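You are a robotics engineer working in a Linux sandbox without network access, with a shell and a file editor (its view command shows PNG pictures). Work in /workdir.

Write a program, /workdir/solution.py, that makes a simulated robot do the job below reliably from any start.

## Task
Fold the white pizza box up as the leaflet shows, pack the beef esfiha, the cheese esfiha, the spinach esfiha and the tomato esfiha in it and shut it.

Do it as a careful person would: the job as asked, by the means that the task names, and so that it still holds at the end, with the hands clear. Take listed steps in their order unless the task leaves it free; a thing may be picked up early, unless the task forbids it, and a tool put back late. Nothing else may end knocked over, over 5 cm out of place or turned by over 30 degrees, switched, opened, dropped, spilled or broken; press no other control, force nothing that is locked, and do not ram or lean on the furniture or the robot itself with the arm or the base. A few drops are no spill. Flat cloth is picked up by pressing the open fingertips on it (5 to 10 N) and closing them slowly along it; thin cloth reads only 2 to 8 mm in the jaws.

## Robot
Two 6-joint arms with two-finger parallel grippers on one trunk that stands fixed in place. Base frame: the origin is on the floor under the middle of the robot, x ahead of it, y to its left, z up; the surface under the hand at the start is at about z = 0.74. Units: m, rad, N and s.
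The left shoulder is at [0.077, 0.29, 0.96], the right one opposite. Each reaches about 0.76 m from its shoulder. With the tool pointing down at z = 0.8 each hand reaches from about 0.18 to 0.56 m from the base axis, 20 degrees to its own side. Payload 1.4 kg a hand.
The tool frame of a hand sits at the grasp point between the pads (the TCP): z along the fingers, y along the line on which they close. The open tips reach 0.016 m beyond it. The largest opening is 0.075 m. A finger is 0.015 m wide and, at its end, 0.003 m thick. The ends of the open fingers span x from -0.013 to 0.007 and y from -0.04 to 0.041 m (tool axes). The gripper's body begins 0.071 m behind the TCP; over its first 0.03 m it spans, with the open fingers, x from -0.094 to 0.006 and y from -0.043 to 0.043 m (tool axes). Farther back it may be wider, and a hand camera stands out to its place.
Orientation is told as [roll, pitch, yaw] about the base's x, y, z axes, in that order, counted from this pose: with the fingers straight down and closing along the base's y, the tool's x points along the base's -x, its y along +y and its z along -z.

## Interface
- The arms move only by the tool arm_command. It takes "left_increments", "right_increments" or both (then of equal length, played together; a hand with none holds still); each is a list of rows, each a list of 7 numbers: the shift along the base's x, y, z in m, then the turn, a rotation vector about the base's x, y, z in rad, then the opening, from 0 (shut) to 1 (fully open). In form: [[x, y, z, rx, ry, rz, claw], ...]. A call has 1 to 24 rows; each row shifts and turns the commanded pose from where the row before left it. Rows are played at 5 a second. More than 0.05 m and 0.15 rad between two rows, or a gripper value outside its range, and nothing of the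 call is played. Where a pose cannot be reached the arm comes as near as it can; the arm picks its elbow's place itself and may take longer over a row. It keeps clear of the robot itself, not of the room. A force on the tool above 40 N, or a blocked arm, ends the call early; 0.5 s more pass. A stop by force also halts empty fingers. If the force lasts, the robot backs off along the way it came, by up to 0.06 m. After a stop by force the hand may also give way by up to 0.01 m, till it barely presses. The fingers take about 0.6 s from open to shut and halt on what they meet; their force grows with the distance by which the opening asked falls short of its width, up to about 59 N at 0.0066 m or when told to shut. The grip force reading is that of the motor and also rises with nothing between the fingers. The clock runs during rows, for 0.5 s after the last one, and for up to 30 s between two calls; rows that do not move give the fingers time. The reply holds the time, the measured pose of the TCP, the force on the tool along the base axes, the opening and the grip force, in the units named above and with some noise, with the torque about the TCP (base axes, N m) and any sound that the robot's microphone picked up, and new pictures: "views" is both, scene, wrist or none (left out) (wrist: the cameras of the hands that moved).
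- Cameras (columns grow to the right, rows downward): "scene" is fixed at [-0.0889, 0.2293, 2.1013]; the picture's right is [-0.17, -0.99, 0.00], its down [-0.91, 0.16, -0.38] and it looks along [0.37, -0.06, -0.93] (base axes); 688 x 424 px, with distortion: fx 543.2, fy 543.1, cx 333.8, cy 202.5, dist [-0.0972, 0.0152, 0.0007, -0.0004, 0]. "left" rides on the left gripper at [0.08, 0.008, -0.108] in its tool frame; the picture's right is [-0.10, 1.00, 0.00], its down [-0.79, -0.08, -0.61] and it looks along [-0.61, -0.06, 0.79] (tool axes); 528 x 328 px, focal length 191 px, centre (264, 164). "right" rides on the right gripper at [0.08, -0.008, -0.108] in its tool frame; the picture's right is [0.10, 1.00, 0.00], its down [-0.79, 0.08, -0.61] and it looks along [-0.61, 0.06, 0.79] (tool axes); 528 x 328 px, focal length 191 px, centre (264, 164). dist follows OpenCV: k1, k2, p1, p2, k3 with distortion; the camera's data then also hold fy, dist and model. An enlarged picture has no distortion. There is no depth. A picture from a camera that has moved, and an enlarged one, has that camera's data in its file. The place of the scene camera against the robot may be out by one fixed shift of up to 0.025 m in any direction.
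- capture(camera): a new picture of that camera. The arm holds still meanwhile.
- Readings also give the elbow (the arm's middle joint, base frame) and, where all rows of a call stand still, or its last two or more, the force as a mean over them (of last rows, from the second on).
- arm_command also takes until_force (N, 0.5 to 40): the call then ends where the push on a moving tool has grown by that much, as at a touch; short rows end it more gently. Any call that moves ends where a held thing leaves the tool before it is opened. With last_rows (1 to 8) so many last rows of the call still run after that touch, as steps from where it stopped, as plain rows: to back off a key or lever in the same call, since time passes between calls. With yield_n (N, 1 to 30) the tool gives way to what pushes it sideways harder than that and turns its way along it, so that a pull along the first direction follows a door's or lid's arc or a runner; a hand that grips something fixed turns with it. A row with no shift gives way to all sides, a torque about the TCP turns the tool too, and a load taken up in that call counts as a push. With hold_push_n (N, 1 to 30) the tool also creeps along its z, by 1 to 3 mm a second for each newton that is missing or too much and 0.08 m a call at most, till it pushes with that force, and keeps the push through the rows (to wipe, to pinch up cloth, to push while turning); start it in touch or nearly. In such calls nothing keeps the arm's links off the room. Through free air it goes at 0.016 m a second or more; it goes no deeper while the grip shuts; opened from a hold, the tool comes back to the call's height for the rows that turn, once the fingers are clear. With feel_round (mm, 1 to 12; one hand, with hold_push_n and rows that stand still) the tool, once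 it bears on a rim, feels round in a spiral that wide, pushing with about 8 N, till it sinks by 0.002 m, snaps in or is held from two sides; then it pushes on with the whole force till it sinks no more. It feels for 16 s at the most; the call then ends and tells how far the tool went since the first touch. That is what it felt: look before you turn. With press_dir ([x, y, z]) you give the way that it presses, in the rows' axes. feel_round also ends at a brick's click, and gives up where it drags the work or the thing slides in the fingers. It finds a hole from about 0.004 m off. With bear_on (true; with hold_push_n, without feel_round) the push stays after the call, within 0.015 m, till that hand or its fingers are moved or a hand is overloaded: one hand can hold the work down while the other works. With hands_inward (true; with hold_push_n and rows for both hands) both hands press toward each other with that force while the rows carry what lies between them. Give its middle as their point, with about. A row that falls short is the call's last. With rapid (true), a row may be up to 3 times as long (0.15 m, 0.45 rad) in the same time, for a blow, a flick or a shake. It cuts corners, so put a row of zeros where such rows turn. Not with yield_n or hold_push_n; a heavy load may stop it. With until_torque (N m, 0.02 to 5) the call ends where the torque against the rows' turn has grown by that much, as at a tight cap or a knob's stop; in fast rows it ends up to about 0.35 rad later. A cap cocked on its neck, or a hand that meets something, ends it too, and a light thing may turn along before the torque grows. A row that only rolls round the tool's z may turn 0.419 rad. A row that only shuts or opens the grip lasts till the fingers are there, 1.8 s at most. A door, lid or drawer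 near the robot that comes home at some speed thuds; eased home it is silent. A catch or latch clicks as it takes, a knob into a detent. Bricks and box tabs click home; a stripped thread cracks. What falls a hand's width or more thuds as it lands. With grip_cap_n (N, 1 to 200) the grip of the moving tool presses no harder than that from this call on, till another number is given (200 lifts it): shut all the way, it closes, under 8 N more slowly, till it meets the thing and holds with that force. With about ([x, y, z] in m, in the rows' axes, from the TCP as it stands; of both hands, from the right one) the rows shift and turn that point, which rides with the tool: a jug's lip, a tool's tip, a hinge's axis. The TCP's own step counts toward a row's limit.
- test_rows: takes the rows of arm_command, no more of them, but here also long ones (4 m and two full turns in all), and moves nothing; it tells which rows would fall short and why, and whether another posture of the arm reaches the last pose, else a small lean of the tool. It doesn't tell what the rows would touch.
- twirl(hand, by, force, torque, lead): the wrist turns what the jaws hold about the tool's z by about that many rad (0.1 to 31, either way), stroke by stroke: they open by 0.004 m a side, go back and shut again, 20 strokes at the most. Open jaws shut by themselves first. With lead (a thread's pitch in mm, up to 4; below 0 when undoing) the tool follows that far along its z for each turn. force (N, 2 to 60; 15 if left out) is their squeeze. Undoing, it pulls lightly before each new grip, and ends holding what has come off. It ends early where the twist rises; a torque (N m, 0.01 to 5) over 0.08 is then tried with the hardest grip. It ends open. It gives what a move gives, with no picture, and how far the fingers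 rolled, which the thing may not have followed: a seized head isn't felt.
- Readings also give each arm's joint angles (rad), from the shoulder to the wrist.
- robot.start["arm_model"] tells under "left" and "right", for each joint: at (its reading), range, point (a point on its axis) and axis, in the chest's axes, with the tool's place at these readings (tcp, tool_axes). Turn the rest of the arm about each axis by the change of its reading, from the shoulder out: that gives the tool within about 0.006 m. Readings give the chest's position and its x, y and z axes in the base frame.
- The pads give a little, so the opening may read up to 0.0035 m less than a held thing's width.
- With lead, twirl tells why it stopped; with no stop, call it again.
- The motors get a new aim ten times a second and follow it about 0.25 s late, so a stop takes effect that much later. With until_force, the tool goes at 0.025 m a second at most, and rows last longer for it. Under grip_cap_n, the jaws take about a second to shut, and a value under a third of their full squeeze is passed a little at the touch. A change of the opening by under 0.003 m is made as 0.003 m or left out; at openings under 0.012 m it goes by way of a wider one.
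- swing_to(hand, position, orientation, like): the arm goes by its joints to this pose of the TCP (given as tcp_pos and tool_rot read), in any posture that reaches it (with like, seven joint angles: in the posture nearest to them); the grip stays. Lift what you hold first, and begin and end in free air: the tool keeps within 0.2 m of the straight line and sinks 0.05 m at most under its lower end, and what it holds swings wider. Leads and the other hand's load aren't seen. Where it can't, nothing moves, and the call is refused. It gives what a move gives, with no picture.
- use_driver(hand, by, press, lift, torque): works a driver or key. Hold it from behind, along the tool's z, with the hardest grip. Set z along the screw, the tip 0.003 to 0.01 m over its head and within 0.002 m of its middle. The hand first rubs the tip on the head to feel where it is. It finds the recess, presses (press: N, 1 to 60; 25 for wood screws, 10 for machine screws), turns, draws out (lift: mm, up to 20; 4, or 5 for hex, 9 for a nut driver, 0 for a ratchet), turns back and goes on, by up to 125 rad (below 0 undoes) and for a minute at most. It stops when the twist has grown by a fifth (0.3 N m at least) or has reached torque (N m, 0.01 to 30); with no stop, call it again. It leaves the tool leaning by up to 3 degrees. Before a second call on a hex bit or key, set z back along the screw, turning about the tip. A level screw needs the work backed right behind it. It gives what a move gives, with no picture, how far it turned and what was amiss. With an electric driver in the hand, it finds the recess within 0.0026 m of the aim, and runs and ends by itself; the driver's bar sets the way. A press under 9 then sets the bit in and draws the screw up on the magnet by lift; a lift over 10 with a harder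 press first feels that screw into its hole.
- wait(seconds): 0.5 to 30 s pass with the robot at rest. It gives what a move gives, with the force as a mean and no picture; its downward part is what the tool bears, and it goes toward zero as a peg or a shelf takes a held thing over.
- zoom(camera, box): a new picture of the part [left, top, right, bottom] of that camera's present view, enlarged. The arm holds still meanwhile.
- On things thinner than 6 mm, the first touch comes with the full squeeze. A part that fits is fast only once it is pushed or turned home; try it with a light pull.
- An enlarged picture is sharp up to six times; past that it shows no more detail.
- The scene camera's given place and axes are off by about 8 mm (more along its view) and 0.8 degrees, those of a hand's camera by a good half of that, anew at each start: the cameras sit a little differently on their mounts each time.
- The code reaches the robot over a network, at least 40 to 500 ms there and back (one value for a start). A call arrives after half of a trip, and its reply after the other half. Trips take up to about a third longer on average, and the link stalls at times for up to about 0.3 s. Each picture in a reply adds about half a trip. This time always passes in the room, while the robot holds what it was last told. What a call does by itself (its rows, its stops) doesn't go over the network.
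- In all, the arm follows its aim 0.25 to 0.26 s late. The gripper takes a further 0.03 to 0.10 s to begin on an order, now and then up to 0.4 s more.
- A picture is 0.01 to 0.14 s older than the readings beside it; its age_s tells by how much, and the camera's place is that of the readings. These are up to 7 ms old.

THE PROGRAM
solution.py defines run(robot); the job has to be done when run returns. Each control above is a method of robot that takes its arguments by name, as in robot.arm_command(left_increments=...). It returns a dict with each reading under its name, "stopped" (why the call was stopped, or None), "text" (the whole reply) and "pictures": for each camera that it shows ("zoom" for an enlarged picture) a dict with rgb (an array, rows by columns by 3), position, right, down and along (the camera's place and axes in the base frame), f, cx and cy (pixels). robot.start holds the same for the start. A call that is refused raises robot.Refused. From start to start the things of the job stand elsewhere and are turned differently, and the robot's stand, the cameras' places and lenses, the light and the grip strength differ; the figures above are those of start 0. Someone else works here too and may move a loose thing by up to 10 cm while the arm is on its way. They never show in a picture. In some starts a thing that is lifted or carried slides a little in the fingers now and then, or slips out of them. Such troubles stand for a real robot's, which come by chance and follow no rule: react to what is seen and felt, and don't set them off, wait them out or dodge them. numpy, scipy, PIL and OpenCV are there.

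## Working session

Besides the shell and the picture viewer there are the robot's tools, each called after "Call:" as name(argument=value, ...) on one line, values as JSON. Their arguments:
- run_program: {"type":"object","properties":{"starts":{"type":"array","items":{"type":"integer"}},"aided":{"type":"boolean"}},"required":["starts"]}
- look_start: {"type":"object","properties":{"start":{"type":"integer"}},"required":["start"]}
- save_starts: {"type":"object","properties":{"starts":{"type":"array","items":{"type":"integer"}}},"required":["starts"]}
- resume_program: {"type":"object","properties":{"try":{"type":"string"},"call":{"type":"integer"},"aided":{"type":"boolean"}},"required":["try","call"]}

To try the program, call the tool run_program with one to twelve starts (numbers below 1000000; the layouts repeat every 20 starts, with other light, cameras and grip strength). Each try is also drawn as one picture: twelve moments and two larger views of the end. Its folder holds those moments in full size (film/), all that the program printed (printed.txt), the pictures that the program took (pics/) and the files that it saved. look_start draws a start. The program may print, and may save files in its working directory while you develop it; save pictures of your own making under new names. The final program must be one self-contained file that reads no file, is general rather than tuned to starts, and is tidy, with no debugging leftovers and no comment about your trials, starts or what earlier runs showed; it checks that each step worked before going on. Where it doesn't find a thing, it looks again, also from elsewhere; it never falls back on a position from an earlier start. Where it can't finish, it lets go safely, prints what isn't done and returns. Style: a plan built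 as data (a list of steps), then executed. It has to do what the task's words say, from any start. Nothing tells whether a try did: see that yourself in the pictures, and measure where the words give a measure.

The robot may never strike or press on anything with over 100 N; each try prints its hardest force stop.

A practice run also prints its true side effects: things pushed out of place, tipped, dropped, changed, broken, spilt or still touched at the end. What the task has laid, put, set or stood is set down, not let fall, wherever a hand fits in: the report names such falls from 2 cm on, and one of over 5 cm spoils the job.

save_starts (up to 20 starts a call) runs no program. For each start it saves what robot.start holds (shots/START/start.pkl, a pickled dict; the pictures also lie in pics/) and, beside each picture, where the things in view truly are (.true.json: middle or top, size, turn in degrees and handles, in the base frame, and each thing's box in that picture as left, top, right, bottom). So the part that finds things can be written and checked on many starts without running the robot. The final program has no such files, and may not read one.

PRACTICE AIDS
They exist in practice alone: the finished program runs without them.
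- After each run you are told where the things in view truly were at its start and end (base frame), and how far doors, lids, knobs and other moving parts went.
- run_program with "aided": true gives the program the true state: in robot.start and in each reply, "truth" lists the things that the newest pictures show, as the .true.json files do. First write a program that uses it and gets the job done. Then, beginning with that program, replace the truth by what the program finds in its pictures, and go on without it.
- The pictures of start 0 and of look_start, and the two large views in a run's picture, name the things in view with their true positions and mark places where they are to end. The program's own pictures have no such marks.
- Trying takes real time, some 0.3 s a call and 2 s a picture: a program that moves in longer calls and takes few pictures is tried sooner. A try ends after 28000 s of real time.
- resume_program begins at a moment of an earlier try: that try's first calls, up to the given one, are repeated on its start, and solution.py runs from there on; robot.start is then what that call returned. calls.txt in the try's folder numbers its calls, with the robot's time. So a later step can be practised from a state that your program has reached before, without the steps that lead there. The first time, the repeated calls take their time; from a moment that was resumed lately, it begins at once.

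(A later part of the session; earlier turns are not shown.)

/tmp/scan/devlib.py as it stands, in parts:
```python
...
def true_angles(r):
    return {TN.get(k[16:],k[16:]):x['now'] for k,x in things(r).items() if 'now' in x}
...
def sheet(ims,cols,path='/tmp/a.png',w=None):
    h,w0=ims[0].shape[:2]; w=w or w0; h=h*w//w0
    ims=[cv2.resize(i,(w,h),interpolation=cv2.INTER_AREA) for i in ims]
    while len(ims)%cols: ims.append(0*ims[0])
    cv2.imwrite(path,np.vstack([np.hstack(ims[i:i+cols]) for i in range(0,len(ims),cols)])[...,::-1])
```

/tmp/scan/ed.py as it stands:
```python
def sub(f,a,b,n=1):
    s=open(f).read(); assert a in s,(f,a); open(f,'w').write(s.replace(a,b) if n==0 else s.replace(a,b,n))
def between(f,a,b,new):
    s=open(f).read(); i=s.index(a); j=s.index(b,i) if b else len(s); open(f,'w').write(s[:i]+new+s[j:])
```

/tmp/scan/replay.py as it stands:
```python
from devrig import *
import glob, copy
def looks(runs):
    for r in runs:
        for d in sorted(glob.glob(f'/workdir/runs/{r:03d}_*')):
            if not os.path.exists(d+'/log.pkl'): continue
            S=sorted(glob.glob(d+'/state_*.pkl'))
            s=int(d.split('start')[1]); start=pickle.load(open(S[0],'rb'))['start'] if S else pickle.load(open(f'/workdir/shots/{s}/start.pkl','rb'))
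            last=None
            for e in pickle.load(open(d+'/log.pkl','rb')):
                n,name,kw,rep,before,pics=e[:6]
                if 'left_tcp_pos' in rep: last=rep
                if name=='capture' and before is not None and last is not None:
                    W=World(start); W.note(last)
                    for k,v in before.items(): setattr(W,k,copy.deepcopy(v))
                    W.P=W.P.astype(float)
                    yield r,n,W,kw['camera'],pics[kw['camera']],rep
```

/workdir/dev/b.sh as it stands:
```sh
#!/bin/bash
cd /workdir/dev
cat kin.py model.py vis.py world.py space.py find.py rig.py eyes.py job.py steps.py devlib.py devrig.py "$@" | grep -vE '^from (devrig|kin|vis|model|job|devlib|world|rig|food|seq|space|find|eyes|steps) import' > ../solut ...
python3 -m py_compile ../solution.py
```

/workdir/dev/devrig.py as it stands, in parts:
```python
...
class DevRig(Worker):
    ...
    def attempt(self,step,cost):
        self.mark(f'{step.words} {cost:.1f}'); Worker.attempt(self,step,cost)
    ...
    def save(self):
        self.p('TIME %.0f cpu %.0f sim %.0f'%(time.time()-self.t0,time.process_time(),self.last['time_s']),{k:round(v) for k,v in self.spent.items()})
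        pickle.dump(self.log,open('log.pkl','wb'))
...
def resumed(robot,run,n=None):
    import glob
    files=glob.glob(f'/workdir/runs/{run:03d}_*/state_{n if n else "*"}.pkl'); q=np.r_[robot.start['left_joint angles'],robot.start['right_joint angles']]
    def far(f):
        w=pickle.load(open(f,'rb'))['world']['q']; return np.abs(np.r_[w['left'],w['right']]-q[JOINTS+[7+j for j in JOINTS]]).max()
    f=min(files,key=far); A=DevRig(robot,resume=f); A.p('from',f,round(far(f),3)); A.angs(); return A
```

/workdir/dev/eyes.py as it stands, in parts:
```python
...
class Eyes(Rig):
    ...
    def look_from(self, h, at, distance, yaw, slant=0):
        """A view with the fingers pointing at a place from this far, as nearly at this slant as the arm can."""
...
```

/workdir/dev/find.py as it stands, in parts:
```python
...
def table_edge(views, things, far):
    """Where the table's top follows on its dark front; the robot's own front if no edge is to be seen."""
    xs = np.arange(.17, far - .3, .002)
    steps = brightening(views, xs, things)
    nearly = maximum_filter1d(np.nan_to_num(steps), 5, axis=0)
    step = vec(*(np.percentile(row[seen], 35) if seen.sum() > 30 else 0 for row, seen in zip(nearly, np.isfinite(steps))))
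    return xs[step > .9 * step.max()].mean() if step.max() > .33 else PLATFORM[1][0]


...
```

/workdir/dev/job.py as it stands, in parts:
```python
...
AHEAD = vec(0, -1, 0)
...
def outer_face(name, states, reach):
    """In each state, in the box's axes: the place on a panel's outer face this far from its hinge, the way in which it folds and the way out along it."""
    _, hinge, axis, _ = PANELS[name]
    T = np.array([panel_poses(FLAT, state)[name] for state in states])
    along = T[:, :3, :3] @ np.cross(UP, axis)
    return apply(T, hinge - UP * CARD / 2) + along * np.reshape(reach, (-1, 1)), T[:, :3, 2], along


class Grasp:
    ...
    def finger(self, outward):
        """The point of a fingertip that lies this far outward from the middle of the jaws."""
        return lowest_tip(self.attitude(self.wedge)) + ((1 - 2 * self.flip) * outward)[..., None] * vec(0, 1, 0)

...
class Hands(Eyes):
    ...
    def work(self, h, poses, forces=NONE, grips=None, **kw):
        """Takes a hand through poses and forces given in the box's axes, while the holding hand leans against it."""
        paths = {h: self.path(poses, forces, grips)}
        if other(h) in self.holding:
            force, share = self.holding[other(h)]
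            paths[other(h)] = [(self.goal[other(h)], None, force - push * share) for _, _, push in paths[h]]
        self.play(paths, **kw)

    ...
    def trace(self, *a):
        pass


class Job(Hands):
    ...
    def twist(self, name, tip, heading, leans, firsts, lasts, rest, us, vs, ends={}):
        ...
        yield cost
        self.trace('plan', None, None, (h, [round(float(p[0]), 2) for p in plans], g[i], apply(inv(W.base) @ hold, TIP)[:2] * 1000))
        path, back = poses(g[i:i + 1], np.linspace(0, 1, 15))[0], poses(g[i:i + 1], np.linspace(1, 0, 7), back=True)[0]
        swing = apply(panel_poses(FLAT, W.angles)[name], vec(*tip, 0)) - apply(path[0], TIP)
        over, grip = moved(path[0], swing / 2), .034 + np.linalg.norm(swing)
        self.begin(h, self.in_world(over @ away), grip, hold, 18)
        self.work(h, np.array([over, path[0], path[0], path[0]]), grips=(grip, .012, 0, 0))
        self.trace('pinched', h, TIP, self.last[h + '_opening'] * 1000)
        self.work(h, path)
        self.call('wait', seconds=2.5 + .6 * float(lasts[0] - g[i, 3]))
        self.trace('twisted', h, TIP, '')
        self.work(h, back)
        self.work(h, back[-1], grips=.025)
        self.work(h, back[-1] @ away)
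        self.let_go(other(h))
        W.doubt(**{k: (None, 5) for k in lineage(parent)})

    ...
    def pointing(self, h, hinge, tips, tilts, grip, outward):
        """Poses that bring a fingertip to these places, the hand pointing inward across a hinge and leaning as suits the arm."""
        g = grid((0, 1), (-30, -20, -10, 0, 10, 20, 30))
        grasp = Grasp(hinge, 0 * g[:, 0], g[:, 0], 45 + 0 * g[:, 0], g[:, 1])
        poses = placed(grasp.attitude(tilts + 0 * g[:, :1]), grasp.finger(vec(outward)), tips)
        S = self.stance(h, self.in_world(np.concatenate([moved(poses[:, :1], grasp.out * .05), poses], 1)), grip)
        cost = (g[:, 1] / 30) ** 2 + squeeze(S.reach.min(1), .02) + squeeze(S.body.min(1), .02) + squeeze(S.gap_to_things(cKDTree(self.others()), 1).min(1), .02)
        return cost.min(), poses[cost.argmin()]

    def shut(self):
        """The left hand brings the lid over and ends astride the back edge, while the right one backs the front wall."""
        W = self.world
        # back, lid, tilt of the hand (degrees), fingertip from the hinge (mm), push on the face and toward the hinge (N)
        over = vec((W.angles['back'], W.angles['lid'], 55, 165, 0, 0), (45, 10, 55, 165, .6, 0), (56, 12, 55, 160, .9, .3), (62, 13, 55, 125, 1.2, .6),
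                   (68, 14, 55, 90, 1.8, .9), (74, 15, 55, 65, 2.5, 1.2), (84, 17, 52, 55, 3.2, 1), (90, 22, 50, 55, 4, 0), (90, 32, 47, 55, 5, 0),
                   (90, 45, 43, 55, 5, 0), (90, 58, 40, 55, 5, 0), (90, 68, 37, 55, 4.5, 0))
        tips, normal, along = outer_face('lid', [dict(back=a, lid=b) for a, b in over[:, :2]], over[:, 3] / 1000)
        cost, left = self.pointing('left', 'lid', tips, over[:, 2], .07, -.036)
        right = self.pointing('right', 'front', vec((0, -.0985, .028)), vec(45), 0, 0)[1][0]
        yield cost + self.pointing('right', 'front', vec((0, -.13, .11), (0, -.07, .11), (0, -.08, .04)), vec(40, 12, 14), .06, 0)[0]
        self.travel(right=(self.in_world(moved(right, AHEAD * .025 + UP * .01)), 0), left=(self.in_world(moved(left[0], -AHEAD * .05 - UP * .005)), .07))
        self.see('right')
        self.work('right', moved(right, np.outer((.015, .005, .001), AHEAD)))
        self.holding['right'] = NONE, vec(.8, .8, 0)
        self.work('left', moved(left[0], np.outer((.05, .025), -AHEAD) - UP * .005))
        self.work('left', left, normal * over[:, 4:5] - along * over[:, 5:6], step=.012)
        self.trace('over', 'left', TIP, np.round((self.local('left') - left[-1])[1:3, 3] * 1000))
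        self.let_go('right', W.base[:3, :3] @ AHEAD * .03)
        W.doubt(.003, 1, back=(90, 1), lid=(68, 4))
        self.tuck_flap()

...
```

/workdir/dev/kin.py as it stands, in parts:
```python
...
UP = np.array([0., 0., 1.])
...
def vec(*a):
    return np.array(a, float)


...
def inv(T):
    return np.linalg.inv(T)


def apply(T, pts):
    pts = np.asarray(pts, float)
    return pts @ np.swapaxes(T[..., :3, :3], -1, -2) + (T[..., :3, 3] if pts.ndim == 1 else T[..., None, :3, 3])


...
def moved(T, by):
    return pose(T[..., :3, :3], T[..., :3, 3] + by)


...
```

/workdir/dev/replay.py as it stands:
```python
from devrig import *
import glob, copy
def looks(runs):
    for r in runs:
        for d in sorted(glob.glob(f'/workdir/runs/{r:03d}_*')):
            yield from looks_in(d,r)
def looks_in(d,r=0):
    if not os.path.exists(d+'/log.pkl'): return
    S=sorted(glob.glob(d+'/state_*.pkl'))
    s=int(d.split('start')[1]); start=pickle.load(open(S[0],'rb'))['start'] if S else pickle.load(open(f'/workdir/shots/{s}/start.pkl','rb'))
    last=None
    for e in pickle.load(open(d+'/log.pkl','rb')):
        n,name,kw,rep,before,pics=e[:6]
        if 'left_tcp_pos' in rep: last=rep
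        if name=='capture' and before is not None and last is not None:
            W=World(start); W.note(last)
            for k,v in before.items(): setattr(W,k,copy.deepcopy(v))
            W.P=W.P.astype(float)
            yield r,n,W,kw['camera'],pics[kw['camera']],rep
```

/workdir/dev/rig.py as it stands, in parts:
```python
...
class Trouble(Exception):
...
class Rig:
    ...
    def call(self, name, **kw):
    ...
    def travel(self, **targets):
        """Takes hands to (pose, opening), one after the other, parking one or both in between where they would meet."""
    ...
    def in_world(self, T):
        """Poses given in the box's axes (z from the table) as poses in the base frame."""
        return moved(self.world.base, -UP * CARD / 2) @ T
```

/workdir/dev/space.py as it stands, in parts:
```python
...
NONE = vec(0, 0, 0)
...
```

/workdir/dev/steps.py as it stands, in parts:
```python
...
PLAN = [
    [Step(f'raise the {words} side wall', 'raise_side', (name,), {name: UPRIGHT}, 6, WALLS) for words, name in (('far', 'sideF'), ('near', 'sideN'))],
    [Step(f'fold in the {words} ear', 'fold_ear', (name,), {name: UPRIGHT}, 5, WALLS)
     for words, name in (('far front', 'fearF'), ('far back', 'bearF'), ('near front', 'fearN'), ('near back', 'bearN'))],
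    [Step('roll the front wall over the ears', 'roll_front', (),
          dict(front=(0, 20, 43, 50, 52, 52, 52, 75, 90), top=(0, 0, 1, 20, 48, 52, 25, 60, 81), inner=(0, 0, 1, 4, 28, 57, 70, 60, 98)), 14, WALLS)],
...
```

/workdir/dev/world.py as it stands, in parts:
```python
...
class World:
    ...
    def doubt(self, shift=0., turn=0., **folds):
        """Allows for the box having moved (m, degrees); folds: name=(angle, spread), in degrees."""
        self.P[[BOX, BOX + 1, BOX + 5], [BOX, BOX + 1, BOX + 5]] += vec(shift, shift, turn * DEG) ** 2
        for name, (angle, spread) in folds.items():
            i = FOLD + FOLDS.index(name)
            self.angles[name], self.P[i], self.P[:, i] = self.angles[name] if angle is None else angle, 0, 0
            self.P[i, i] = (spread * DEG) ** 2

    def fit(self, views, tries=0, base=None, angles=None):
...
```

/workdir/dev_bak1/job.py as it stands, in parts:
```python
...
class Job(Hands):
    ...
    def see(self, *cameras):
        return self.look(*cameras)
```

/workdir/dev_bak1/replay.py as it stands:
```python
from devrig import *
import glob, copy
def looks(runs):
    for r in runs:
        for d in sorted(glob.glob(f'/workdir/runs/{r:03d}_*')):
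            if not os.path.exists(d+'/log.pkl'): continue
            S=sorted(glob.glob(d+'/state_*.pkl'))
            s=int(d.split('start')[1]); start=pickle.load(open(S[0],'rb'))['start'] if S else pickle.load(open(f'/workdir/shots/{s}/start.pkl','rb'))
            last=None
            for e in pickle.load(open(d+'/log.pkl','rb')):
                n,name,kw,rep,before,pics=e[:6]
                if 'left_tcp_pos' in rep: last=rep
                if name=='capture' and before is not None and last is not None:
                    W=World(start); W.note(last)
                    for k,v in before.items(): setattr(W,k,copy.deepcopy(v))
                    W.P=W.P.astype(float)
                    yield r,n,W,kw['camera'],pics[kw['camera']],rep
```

```bash
cd /workdir/runs; grep -h " pinched " 073_start*/trace.txt | sed -E 's/.*F \[[^]]*\] ([0-9.]+).*/\1/' | sort -n | uniq -c | tr '\n' ';'; echo; grep -h " see " 073_start*/trace.txt | sed -E 's/.*see \(([0-9.]+),.*/\1/' | awk '{printf "%.1f\n", int($1*10)/10}' | sort -n | uniq -c | tr '\n' ';'; echo; for s in 0 1 2 4 5 6 7 9 10 11 12 13; do grep -H -E "^== |see \(0\.[0-4]" 073_start$s/trace.txt | grep -B1 " see " | grep -v '^--' | cut -c1-90; done | head -60; sed -n '/== fold in the flap/,$p' 073_start0/brief.txt | cut -c1-170 | tail -22
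```

```text
      3 0.0;     25 2.0;     30 2.1;     18 2.2;     11 2.3;     13 2.4;     18 2.5;      1 2.6;      1 8.7;      1 8.9;      3 9.0;
      2 0.1;      1 0.2;      5 0.3;      4 0.4;     17 0.5;     32 0.6;     95 0.7;    129 0.8;     98 0.9;
073_start1/trace.txt:== shut the lid 0.2 @581 1658s
073_start1/trace.txt:586 see (0.46, 13) [-8.1  9.   2.6]
073_start1/trace.txt:== shut the lid 0.9 @630 1798s
073_start1/trace.txt:642 see (0.26, -11) [-3.9 42.1 -6. ]
073_start1/trace.txt:== shut the lid 1.6 @660 1896s
073_start1/trace.txt:665 see (0.11, -30) [-98.6 222.5   6.5]
073_start2/trace.txt:== shut the lid 0.0 @693 1607s
073_start2/trace.txt:705 see (0.36, -1) [  5.8 -59.9  -0.2]
073_start9/trace.txt:== shut the lid 1.3 @603 1584s
073_start9/trace.txt:607 see (0.45, 10) [-6.  23.3  1.5]
073_start9/trace.txt:== shut the lid 3.0 @627 1659s
073_start9/trace.txt:631 see (0.13, -39) [-24.3  24.9   2.2]
073_start11/trace.txt:== fold in the flap 0.4 @512 1374s
073_start11/trace.txt:516 see (0.36, -2) [-4.4  7.4  2.3]
073_start11/trace.txt:== shut the lid 0.7 @683 1687s
073_start11/trace.txt:688 see (0.49, 23) [-6.1 12.6  2.4]
073_start11/trace.txt:== shut the lid 3.4 @714 1729s
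073_start11/trace.txt:730 see (0.34, -8) [-20.9   9.8   5.9]
073_start11/trace.txt:== shut the lid 4.7 @760 1827s
073_start11/trace.txt:776 see (0.46, 9) [-9.7 12.   2.5]
073_start12/trace.txt:== shut the lid 0.6 @709 1668s
073_start12/trace.txt:713 see (0.37, -2) [ 0.7 10.  -0.3]
073_start12/trace.txt:== shut the lid 0.3 @721 1687s
073_start12/trace.txt:725 see (0.32, -4) [ 0.1  5.4 -0.6]
733 plan (array([ 24.,  20., -20.]), 0.34) 
740 plan (array([ 24.,  20., -20.]), 0.26) 
747 BACK OFF it is not where it was
755 box [359.  95.  -0.] [-3.3  5.6  1.2] 
== pack the beef esfiha 0.1 @755 1640s
759 plan (array([ 24.,  20., -40.]), 0.35) 
766 plan (array([ 24.,  20., -10.]), 0.37) 
773 plan (array([ 24.,  20., -10.]), 0.34) 
780 plan (array([ 24.,  20., -10.]), 0.27) 
787 plan (array([24., 20.,  0.]), 0.33) 
794 BACK OFF it is not where it was
802 box [359.  95.  -0.] [-3.5  6.   1.2] 
== pack the beef esfiha 0.1 @802 1694s
806 plan (array([ 24.,  30., -20.]), 0.28) 
813 plan (array([ 24.,  30., -20.]), 0.35) 
820 plan (array([ 24., -50., -30.]), 0.43) 
827 plan (array([ 24., -50., -10.]), 0.29) 
834 plan (array([ 24.,  20., -10.]), 0.24) 
841 BACK OFF it is not where it was
849 box [359.  95.  -0.] [-3.9  6.   1.1] 
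GAVE UP 6 tries to pack the beef esfiha have failed
TIME 1748 cpu 171 sim 1690 {'arm_command': 1201, 'wait': 185, 'capture': 99, 'zoom': 3}
```

```bash
cd /workdir/dev; cat > p3.py <<'E'
from ed import *
sub('job.py',"grasp.finger(vec(outward)), tips)","grasp.finger(np.reshape(outward, -1)), tips)")
between('job.py',"        # back, lid, tilt of the hand (degrees), fingertip from the hinge (mm)","        right = self.pointing('right', 'front', vec((0, -.0985",'''        # back, lid, tilt of the hand (degrees), fingertip from the hinge and opening (mm), push on the face and toward the hinge (N)
        over = vec((45, 10, 55, 165, 20, .6, 0), (56, 12, 55, 160, 20, .9, .3), (62, 13, 55, 125, 40, 1.2, .6), (68, 14, 55, 90, 70, 1.8, .9),
                   (74, 15, 55, 65, 70, 2.5, 1.2), (84, 17, 52, 55, 70, 3.2, 1), (90, 22, 50, 55, 70, 4, 0), (90, 32, 47, 55, 70, 5, 0),
                   (90, 45, 43, 55, 70, 5, 0), (90, 58, 40, 55, 70, 5, 0), (90, 68, 37, 55, 70, 4.5, 0))
        now = W.angles['back'], min(W.angles['lid'], 60)
        over = over[over[:, :2].sum(1) > min(sum(now), 150)]
        over = np.r_[[(*now, *over[0, 2:5], 0, 0)], over]
        tips, normal, along = outer_face('lid', [dict(back=a, lid=b) for a, b in over[:, :2]], over[:, 3] / 1000)
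        grips, off = over[:, 4] / 1000, -normal[0] * .022
        cost, left = self.pointing('left', 'lid', tips, over[:, 2], .07, -grips / 2 - .001)
''')
between('job.py',"        self.travel(right=(self.in_world(moved(right, AHEAD * .025","        self.trace('over', 'left'",'''        self.travel(right=(self.in_world(moved(right, AHEAD * .025 + UP * .01)), 0), left=(self.in_world(moved(left[0], off - AHEAD * .045)), grips[0]))
        self.see('right')
        self.work('right', moved(right, np.outer((.015, .005, .001), AHEAD)))
        self.holding['right'] = NONE, vec(.8, .8, 0)
        self.work('left', moved(left[0], np.array([off - AHEAD * .045, off])))
        self.work('left', left, normal * over[:, 5:6] - along * over[:, 6:], grips, step=.012)
''')
sub('job.py','''        self.work(h, path)
        self.call('wait', seconds=2.5''','''        if not .001 < self.last[h + '_opening'] < .005:
            raise Trouble('the card is not between the fingers')
        self.work(h, path)
        self.call('wait', seconds=2.5''')
sub('find.py',"step.max() > .33","step.max() > .305")
E
python3 p3.py
cat > e23.py <<'E'
LOOKS=[('left',.2,.04,.2,0,0),('left',.12,.06,.17,0,24),('left',.12,.06,.14,0,40),('right',0,.03,.14,80,32),('right',.1,.06,.17,40,24),('left',.15,.06,.17,-40,24)]
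def looks(A):
    W=A.world
    T=true_angles(A.reply); W.angles.update(T); print({k:round(T[k]) for k in ('back','lid','flap') if k in T})
    for h,v,z,d,yaw,slant in LOOKS:
        try:
            view=A.look_from(h,apply(W.base,vec(0,v,z)),d,yaw,slant)
            print(A.n,np.round(apply(inv(W.base),view.T[:3,3])*1000),np.round(view.T[:3,2],2))
        except Trouble as e: print(e)
def run(robot):
    A=resumed(robot,73); A.loud=True
    looks(A); A.attempt(PLAN[5][0],0); looks(A); A.attempt(PLAN[7][0],0); looks(A)
    A.save()
E
./b.sh e23.py
```

```text
(no output)
```

Call:
resume_program(try="073_start4", call=510, aided=true)

```text
start 4: the program ran to its end; ended at 1310 s after 129 calls; force stops 0; side effects: none; picture: runs/074_start4/film.png
truly, at the start (base frame, m): white pizza box middle [0.304, 0.214, 0.741], turned -24.0 degrees; beef esfiha middle [0.242, -0.148, 0.752], turned -86.0 degrees; white pizza box inside top [0.305, 0.216, 0.743], turned -24.0 degrees; cheese esfiha middle [0.305, -0.087, 0.752], turned -16.0 degrees; spinach esfiha middle [0.377, -0.138, 0.752], turned 54.0 degrees; tomato esfiha middle [0.441, -0.077, 0.752], turned 124.0 degrees; white pizza box front wall middle [0.255, 0.104, 0.741], turned to -0.0 degrees (shut 90.0, open 0.0); white pizza box wall top middle [0.244, 0.079, 0.741], turned to -0.0 degrees (shut 90.0, open 0.0); white pizza box right front ear middle [0.359, 0.055, 0.741], turned to -0.0 degrees (shut 90.0, open 0.0); white pizza box right side middle [0.41, 0.167, 0.741], turned to 0.0 degrees (shut 90.0, open 0.0); white pizza box inner wall middle [0.233, 0.054, 0.741], turned to 0.0 degrees (shut 90.0, open 0.0); white pizza box left side middle [0.198, 0.261,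 0.741], turned to 0.0 degrees (shut 90.0, open 0.0); white pizza box back wall middle [0.353, 0.325, 0.741], turned to -0.0 degrees (shut 90.0, open 0.0); white pizza box right back ear middle [0.458, 0.277, 0.741], turned to 0.0 degrees (shut 90.0, open 0.0); white pizza box left back ear middle [0.248, 0.371, 0.741], turned to 0.0 degrees (shut 90.0, open 0.0); esfiha tray middle [0.341, -0.113, 0.744], turned -86.0 degrees
truly, at the end (base frame, m): beef esfiha middle [0.242, -0.149, 0.752], turned -86.0 degrees; white pizza box inside top [0.364, 0.09, 0.743], turned 10.0 degrees; cheese esfiha middle [0.305, -0.088, 0.752], turned -16.0 degrees; spinach esfiha middle [0.377, -0.138, 0.752], turned 54.0 degrees; tomato esfiha middle [0.441, -0.077, 0.752], turned 124.0 degrees; white pizza box back wall middle [0.346, 0.184, 0.766], turned to 87.6 degrees (shut 90.0, open 0.0); white pizza box lid middle [0.363, 0.095, 0.786], turned to 94.5 degrees (shut 90.0, open 0.0); white pizza box left lid wing middle [0.277, 0.077, 0.767], turned to 89.5 degrees (shut 90.0, open 0.0); white pizza box left side middle [0.274, 0.071, 0.766], turned to 89.6 degrees (shut 90.0, open 0.0); white pizza box right side middle [0.454, 0.104, 0.766], turned to 89.6 degrees (shut 90.0, open 0.0); white pizza box wall top middle [0.381, -0.004, 0.79], turned to 82.4 degrees (shut 90.0, open 0.0); white pizza box inner wall middle [0.38, 0.0, 0.767], turned to 96.7 degrees (shut 90.0, open 0.0); white pizza box front wall middle [0.381, -0.007, 0.766], turned to 89.5 degrees (shut 90.0, open 0.0); esfiha tray middle [0.341, -0.113, 0.744], turned -86.0 degrees
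truly, parts that move: white pizza box front wall turns from 90 (shut) to 0 (open) degrees: -0 at the start, -1.1 to 90.6 on the way, 89.5 at the end; white pizza box wall top turns from 90 (shut) to 0 (open) degrees: -0 at the start, -0.4 to 97.6 on the way, 82.4 at the end; white pizza box right front ear turns from 90 (shut) to 0 (open) degrees: -0 at the start, -29 to 149.3 on the way, 89.6 at the end; white pizza box right side turns from 90 (shut) to 0 (open) degrees: 0 at the start, 0 to 147 on the way, 89.6 at the end; white pizza box inner wall turns from 90 (shut) to 0 (open) degrees: 0 at the start, 0 to 109.1 on the way, 96.7 at the end; white pizza box left side turns from 90 (shut) to 0 (open) degrees: 0 at the start, 0 to 149.9 on the way, 89.6 at the end; white pizza box back wall turns from 90 (shut) to 0 (open) degrees: -0 at the start, -0.8 to 90.5 on the way, 87.6 at the end; white pizza box right back ear turns from 90 (shut) to 0 (open) degrees: 0 at the start, -28.9 to 163.5 on the way, 90.3 at the end
{'back': 35, 'lid': 10, 'flap': 2}
514 [-101.  234.  349.] [ 0.6 -0.1 -0.8]
518 [-202.  172.  274.] [ 0.9 -0.1 -0.5]
522 [-216.  129.  219.] [ 0.9  0.2 -0.4]
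526 [ -89. -198.  195.] [ 0.1  0.9 -0.3]
530 [-182.   -3.  277.] [ 0.6  0.6 -0.5]
535 [-130.  313.  275.] [ 0.7 -0.6 -0.5]
== fold in the flap 0.0 @535 36s
535 plan ('left', [0.11, 30.0], array([  1.,  15.,   0., 130.]), array([ -0., -25.])) 
548 pinched l [  0.7 278.4 169.2] F [1. 0. 1.] 2.2  [-0.1  5.9  0.4]
559 box [366.  96.  13.] [3.5 6.8 0.9] back=27(-1) flap=69(-1)
{'back': 27, 'lid': 9, 'flap': 69}
563 [-100.  233.  350.] [ 0.6 -0.1 -0.8]
567 [-200.  172.  272.] [ 0.9 -0.1 -0.5]
571 [-235.  135.  191.] [ 0.9  0.2 -0.2]
575 [ -92. -196.  195.] [ 0.1  0.9 -0.4]
579 [-179.   -3.  278.] [ 0.6  0.6 -0.5]
584 [-130.  314.  274.] [ 0.7 -0.6 -0.5]
== shut the lid 0.0 @584 138s
614 box [369.  98.  11.] [4.5 9.8 0.9] lid=94(+0) flap=85(+1) back=88(-1)
{'back': 88, 'lid': 94, 'flap': 85}
618 [-102.  229.  350.] [ 0.6 -0.1 -0.8]
622 [-202.  164.  273.] [ 0.9 -0.1 -0.5]
626 [-236.  125.  189.] [ 0.9  0.2 -0.2]
630 [ -86. -199.  193.] [ 0.1  0.9 -0.3]
634 [-180.   -6.  275.] [ 0.6  0.6 -0.5]
639 [-136.  309.  273.] [ 0.7 -0.6 -0.5]
TIME 225 cpu 28 sim 1310 {'arm_command': 159, 'wait': 22, 'capture': 17}
```

Call:
resume_program(try="073_start1", call=467, aided=true)

```text
start 1: the program ran to its end; ended at 1404 s after 127 calls; force stops 0; side effects: none; picture: runs/075_start1/film.png
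truly, at the start (base frame, m): white pizza box middle [0.283, 0.127, 0.741], turned 0.0 degrees; beef esfiha middle [0.278, -0.182, 0.752], turned -150.0 degrees; white pizza box inside top [0.283, 0.129, 0.743], turned 0.0 degrees; cheese esfiha middle [0.36, -0.213, 0.752], turned -80.0 degrees; spinach esfiha middle [0.345, -0.3, 0.752], turned -10.0 degrees; tomato esfiha middle [0.427, -0.331, 0.752], turned 60.0 degrees; white pizza box front wall middle [0.283, 0.007, 0.741], turned to -0.0 degrees (shut 90.0, open 0.0); esfiha tray middle [0.352, -0.257, 0.744], turned -150.0 degrees; white pizza box wall top middle [0.282, -0.021, 0.741], turned to -0.0 degrees (shut 90.0, open 0.0); white pizza box inner wall middle [0.282, -0.048, 0.741], turned to 0.0 degrees (shut 90.0, open 0.0); white pizza box left front ear middle [0.167, 0.005, 0.741], turned to -0.0 degrees (shut 90.0, open 0.0); white pizza box right front ear middle [0.398, 0.004, 0.741], turned to -0.0 degrees (shut 90.0, open 0.0); white pizza box left side middle [0.167, 0.128, 0.741], turned to 0.0 degrees (shut 90.0, open 0.0); white pizza box right side middle [0.399, 0.127, 0.741], turned to 0.0 degrees (shut 90.0, open 0.0); white pizza box back wall middle [0.284, 0.248, 0.741], turned to -0.0 degrees (shut 90.0, open 0.0); white pizza box left back ear middle [0.168, 0.248, 0.741], turned to 0.0 degrees (shut 90.0, open 0.0)
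truly, at the end (base frame, m): beef esfiha middle [0.277, -0.182, 0.752], turned -150.0 degrees; white pizza box inside top [0.378, 0.037, 0.743], turned 4.0 degrees; cheese esfiha middle [0.36, -0.214, 0.752], turned -80.0 degrees; spinach esfiha middle [0.345, -0.3, 0.752], turned -10.0 degrees; tomato esfiha middle [0.427, -0.332, 0.752], turned 60.0 degrees; white pizza box back wall middle [0.371, 0.132, 0.766], turned to 88.2 degrees (shut 90.0, open 0.0); white pizza box lid middle [0.377, 0.041, 0.786], turned to 93.9 degrees (shut 90.0, open 0.0); white pizza box left lid wing middle [0.291, 0.032, 0.767], turned to 91.3 degrees (shut 90.0, open 0.0); white pizza box left side middle [0.287, 0.028, 0.766], turned to 89.6 degrees (shut 90.0, open 0.0); esfiha tray middle [0.352, -0.257, 0.744], turned -150.0 degrees; white pizza box right side middle [0.469, 0.042, 0.766], turned to 89.6 degrees (shut 90.0, open 0.0); white pizza box wall top middle [0.385, -0.058, 0.79], turned to 80.9 degrees (shut 90.0, open 0.0); white pizza box lid flap middle [0.384, -0.05, 0.763], turned to 86.0 degrees (shut 90.0, open 0.0); white pizza box inner wall middle [0.385, -0.054, 0.767], turned to 98.1 degrees (shut 90.0, open 0.0); white pizza box front wall middle [0.385, -0.062, 0.766], turned to 89.5 degrees (shut 90.0, open 0.0); sweet carousel leaflet middle [0.642, 0.37, 0.873], turned 90.0 degrees
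truly, parts that move: white pizza box front wall turns from 90 (shut) to 0 (open) degrees: -0 at the start, -1.9 to 90.6 on the way, 89.5 at the end; white pizza box wall top turns from 90 (shut) to 0 (open) degrees: -0 at the start, -0.4 to 97.5 on the way, 80.9 at the end; white pizza box inner wall turns from 90 (shut) to 0 (open) degrees: 0 at the start, 0 to 109.6 on the way, 98.1 at the end; white pizza box left front ear turns from 90 (shut) to 0 (open) degrees: -0 at the start, -27.9 to 159.9 on the way, 89.6 at the end; white pizza box right front ear turns from 90 (shut) to 0 (open) degrees: -0 at the start, -28.2 to 149.7 on the way, 89.6 at the end; white pizza box left side turns from 90 (shut) to 0 (open) degrees: 0 at the start, 0 to 146.7 on the way, 89.6 at the end; white pizza box right side turns from 90 (shut) to 0 (open) degrees: 0 at the start, 0 to 146.8 on the way, 89.6 at the end; white pizza box back wall turns from 90 (shut) to 0 (open) degrees: -0 at the start, -0.3 to 90.5 on the way, 88.2 at the end
{'back': 35, 'lid': 10, 'flap': 0}
471 [-95. 217. 345.] [ 0.6 -0.1 -0.8]
475 [-195.  154.  275.] [ 0.9 -0.1 -0.5]
479 [-205.  156.  220.] [ 0.9 -0.1 -0.3]
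483 [ -75. -200.  186.] [ 0.2  0.9 -0.4]
487 [-170.  -15.  267.] [ 0.6  0.6 -0.5]
492 [-135.  297.  275.] [ 0.6 -0.6 -0.5]
== fold in the flap 0.0 @492 59s
492 plan ('left', [0.11, 30.0], array([  1.,  15.,   0., 130.]), array([ -0.1, -25. ])) 
504 pinched l [  0.3 276.7 168.4] F [-1. -1.  0.] 2.1  [-7.8  9.9  2.3]
515 box [370.  51.   6.] [-6.6  9.   2. ] back=27(+4) flap=68(-2)
{'back': 27, 'lid': 10, 'flap': 68}
519 [-94. 217. 345.] [ 0.6 -0.1 -0.8]
523 [-196.  153.  276.] [ 0.9 -0.1 -0.5]
527 [-225.  160.  191.] [ 1.  -0.1 -0.2]
531 [ -74. -200.  185.] [ 0.2  0.9 -0.4]
535 [-170.  -16.  266.] [ 0.6  0.6 -0.5]
540 [-136.  296.  275.] [ 0.6 -0.6 -0.5]
== shut the lid 0.0 @540 195s
570 box [371.  47.   7.] [-7.3 12.   2.3] lid=94(+0) flap=86(+0) back=88(-1)
{'back': 88, 'lid': 94, 'flap': 86}
574 [-95. 216. 347.] [ 0.6 -0.1 -0.8]
578 [-195.  154.  274.] [ 0.9 -0.1 -0.5]
582 [-225.  161.  191.] [ 1.  -0.1 -0.2]
586 [ -76. -199.  185.] [ 0.2  0.9 -0.4]
590 [-147.  -41.  269.] [ 0.6  0.7 -0.5]
594 [-134.  298.  275.] [ 0.6 -0.6 -0.5]
TIME 327 cpu 27 sim 1403 {'arm_command': 242, 'wait': 38, 'capture': 24}
```

```bash
cd /workdir/dev; cat > t66.py <<'E'
from replay import *
K=('back','lid','flap')
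ims=[]
for d in ('074_start4','075_start1'):
  L=list(looks_in(f'/workdir/runs/{d}'))
  ids={'074_start4':[[514,518,522,526,530,535],[563,567,571,575,579,584],[618,622,626,630,634,639]],'075_start1':[[471,475,479,483,487,492],[519,523,527,531,535,540],[574,578,582,586,590,594]]}[d]
  for st,row in enumerate(ids):
   for k,N in enumerate(row):
    r,n,W,cam,pic,rep=[x for x in L if x[1]+ids[0][0]-L[0][1]==N or x[1]==N][0]
    T={**W.angles,**true_angles(rep)}
    v=W.view(cam,pic); W.doubt(.004,1.2); out=''
    if d[2]=='4': ims.append(pic['rgb'])
    G=[[(40,9,0),(25,2,0),(12,0,0),(0,0,0)],[(35,9,68),(25,9,68),(12,9,68),(35,9,22)],[(88,93,86),(86,78,68),(86,78,-7),(60,50,68)]][st]
    W.doubt(**{a:(b,7) for a,b in zip(K,G[0])})
    best=W.fit([v],2); out+=f'{round(best.score):4d} {best.share:.2f} {[round(best.angles[k]-T[k]) for k in K]} |'
    for g in G:
        f=W.fit([v],0,best.base,{**best.angles,**dict(zip(K,g))}); out+=f' {round(f.score):4d} {[round(f.angles[k]-T[k]) for k in K]}'
    print(d[-1],st,k,out)
sheet(ims,6,w=330)
E
python3 t66.py
```

```text
4 0 0  109 0.74 [-1, 0, -1] |   47 [1, 5, 0]   47 [-8, -11, -2]   33 [-18, -8, -1]   38 [-36, -12, -2]
4 0 1   96 0.71 [0, 0, -4] |   99 [0, 0, -4]   35 [-6, -11, -4]   43 [-14, -19, -3]   42 [-36, -9, -2]
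4 0 2   81 0.70 [0, 0, -3] |   39 [-3, 11, -1]   39 [-8, -10, -3]   29 [-12, -21, -2]   30 [-31, -14, -1]
4 0 3   53 0.63 [4, -5, -2] |   52 [4, -4, -2]   31 [-11, -7, -1]   35 [-22, -8, -2]   34 [-33, -9, -2]
4 0 4   60 0.64 [0, 0, -2] |   63 [1, -1, -2]   23 [-13, -4, 2]    8 [-21, -10, -1]    0 [-37, -10, 0]
4 0 5  102 0.71 [0, 0, -3] |   48 [-1, 6, 3]   45 [-7, -8, -2]   51 [-19, -8, -2]   49 [-39, -9, -2]
4 1 0  105 0.73 [0, -1, -4] |   57 [4, 4, 0]  107 [-1, 0, -5]   50 [-17, -3, -2]   51 [6, 2, -45]
4 1 1   93 0.68 [-1, 1, -1] |   43 [0, 6, -7]   96 [-2, 2, -1]   40 [-17, -1, -4]   30 [0, 8, -49]
4 1 2   59 0.67 [-1, 1, -1] |   17 [9, -1, -2]   61 [-1, 1, -1]   19 [-14, -1, 2]   17 [9, -1, -50]
4 1 3   56 0.65 [3, 0, -1] |   56 [3, 0, -1]   63 [2, -3, -2]   49 [-15, 2, -2]   56 [3, 0, -47]
4 1 4   64 0.66 [0, 0, -2] |   64 [0, 1, -2]   65 [-1, 2, -1]   27 [-15, -2, -3]   48 [-1, 2, -44]
4 1 5  111 0.73 [0, 0, 0] |   52 [1, 7, 2]  114 [0, 0, 0]   39 [-16, 1, -2]   60 [1, 7, -48]
4 2 0  151 0.71 [-2, 1, 1] |  150 [-2, 1, 1]   55 [-5, -10, -17]   50 [-4, -14, -99]   -7 [-25, -50, -13]
4 2 1  167 0.80 [-2, 1, 1] |  170 [-2, 1, 1]   19 [-1, -16, -17]   16 [-1, -16, -89]  -13 [-22, -52, -15]
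4 2 2  142 0.77 [-2, 1, 1] |  143 [-2, 1, 1]  -39 [-4, -14, -17]  -38 [-4, -15, -97]  -14 [-31, -41, -18]
4 2 3  162 0.78 [-1, 3, 1] |  166 [-1, 3, 1]   34 [-5, -11, -19]   40 [-9, -8, -97]   35 [-27, -42, -17]
4 2 4  104 0.72 [-3, 1, 1] |  101 [-3, 1, 1]   -2 [0, -21, -10]   -5 [0, -22, -89]   13 [-29, -43, -16]
4 2 5  140 0.72 [-2, 2, 1] |  144 [-3, 2, 1]   28 [-3, -20, -17]   25 [-3, -19, -92]  -17 [-25, -44, -19]
1 0 0   88 0.70 [-1, 1, 1] |   90 [-1, 1, 1]   30 [-4, -16, -2]   41 [-19, -15, -3]   25 [-29, -7, 0]
1 0 1   87 0.67 [1, -1, -5] |   89 [1, -1, -5]   24 [-11, -6, -2]   39 [-15, -17, -10]   36 [-38, -8, 1]
1 0 2   91 0.70 [0, 0, 0] |   62 [-3, 5, 16]   37 [-8, -12, -4]   27 [-19, -15, -3]   33 [-35, -10, 1]
1 0 3   67 0.67 [1, -1, -1] |   54 [0, 2, 4]   41 [-8, -4, 2]   36 [-20, -7, 0]   33 [-33, -8, 0]
1 0 4   64 0.66 [0, 0, -1] |   51 [1, -2, -2]    0 [-10, -10, 4]   -3 [-23, -12, 0]   -7 [-35, -10, -1]
1 0 5  101 0.72 [0, 0, 0] |   42 [-2, 7, 4]   35 [-9, -8, -1]   51 [-20, -10, 5]   42 [-37, -11, 0]
1 1 0  104 0.75 [-2, 4, 3] |   62 [5, 1, 4]  100 [0, -1, 1]   41 [-15, 0, 1]   50 [4, 3, -44]
1 1 1  101 0.72 [1, -1, -4] |   47 [2, 6, -5]  102 [0, -1, -5]   37 [-14, 1, 2]   31 [11, -3, -54]
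1 1 2   84 0.66 [1, -2, 1] |   35 [-2, 13, -1]   87 [1, -1, 1]   35 [-17, 1, -3]   32 [-3, 12, -44]
1 1 3   69 0.68 [3, -4, -1] |   63 [8, 0, 0]   69 [0, 0, -1]   58 [-13, 0, 0]   59 [8, 0, -47]
1 1 4   44 0.57 [-1, 2, 0] |   25 [1, 8, 6]   46 [-3, 3, 0]   21 [-16, 0, 1]   28 [6, -2, -47]
1 1 5  109 0.75 [1, -1, 0] |   40 [0, 8, 5]  110 [1, 0, 0]   33 [-14, 0, -1]   45 [12, -4, -48]
1 2 0  179 0.78 [-2, 1, 0] |  177 [-2, 1, 0]   65 [-4, -11, -18]   55 [-4, -12, -98]  -13 [-30, -39, -24]
1 2 1  168 0.80 [-1, 0, 0] |  169 [-1, 0, 0]    4 [0, -18, -18]   -1 [0, -17, -91]  -20 [-24, -49, -13]
1 2 2  160 0.77 [-2, 2, 0] |  160 [-2, 2, 0]   -6 [0, -16, -16]   -6 [0, -16, -93]   -5 [-26, -49, -18]
1 2 3  124 0.70 [-2, 4, 0] |  125 [-2, 4, 0]   -1 [-5, -13, -20]    1 [-7, -11, -93]   21 [-31, -43, -18]
1 2 4   74 0.66 [1, -2, 0] |   77 [-1, -1, 0]  -16 [-4, -17, -6]  -27 [-4, -17, -95]  -11 [-24, -47, -12]
1 2 5  142 0.74 [-2, 1, 0] |  148 [-3, 2, 0]    6 [-3, -21, -18]    4 [-3, -21, -93]  -16 [-24, -48, -18]
```

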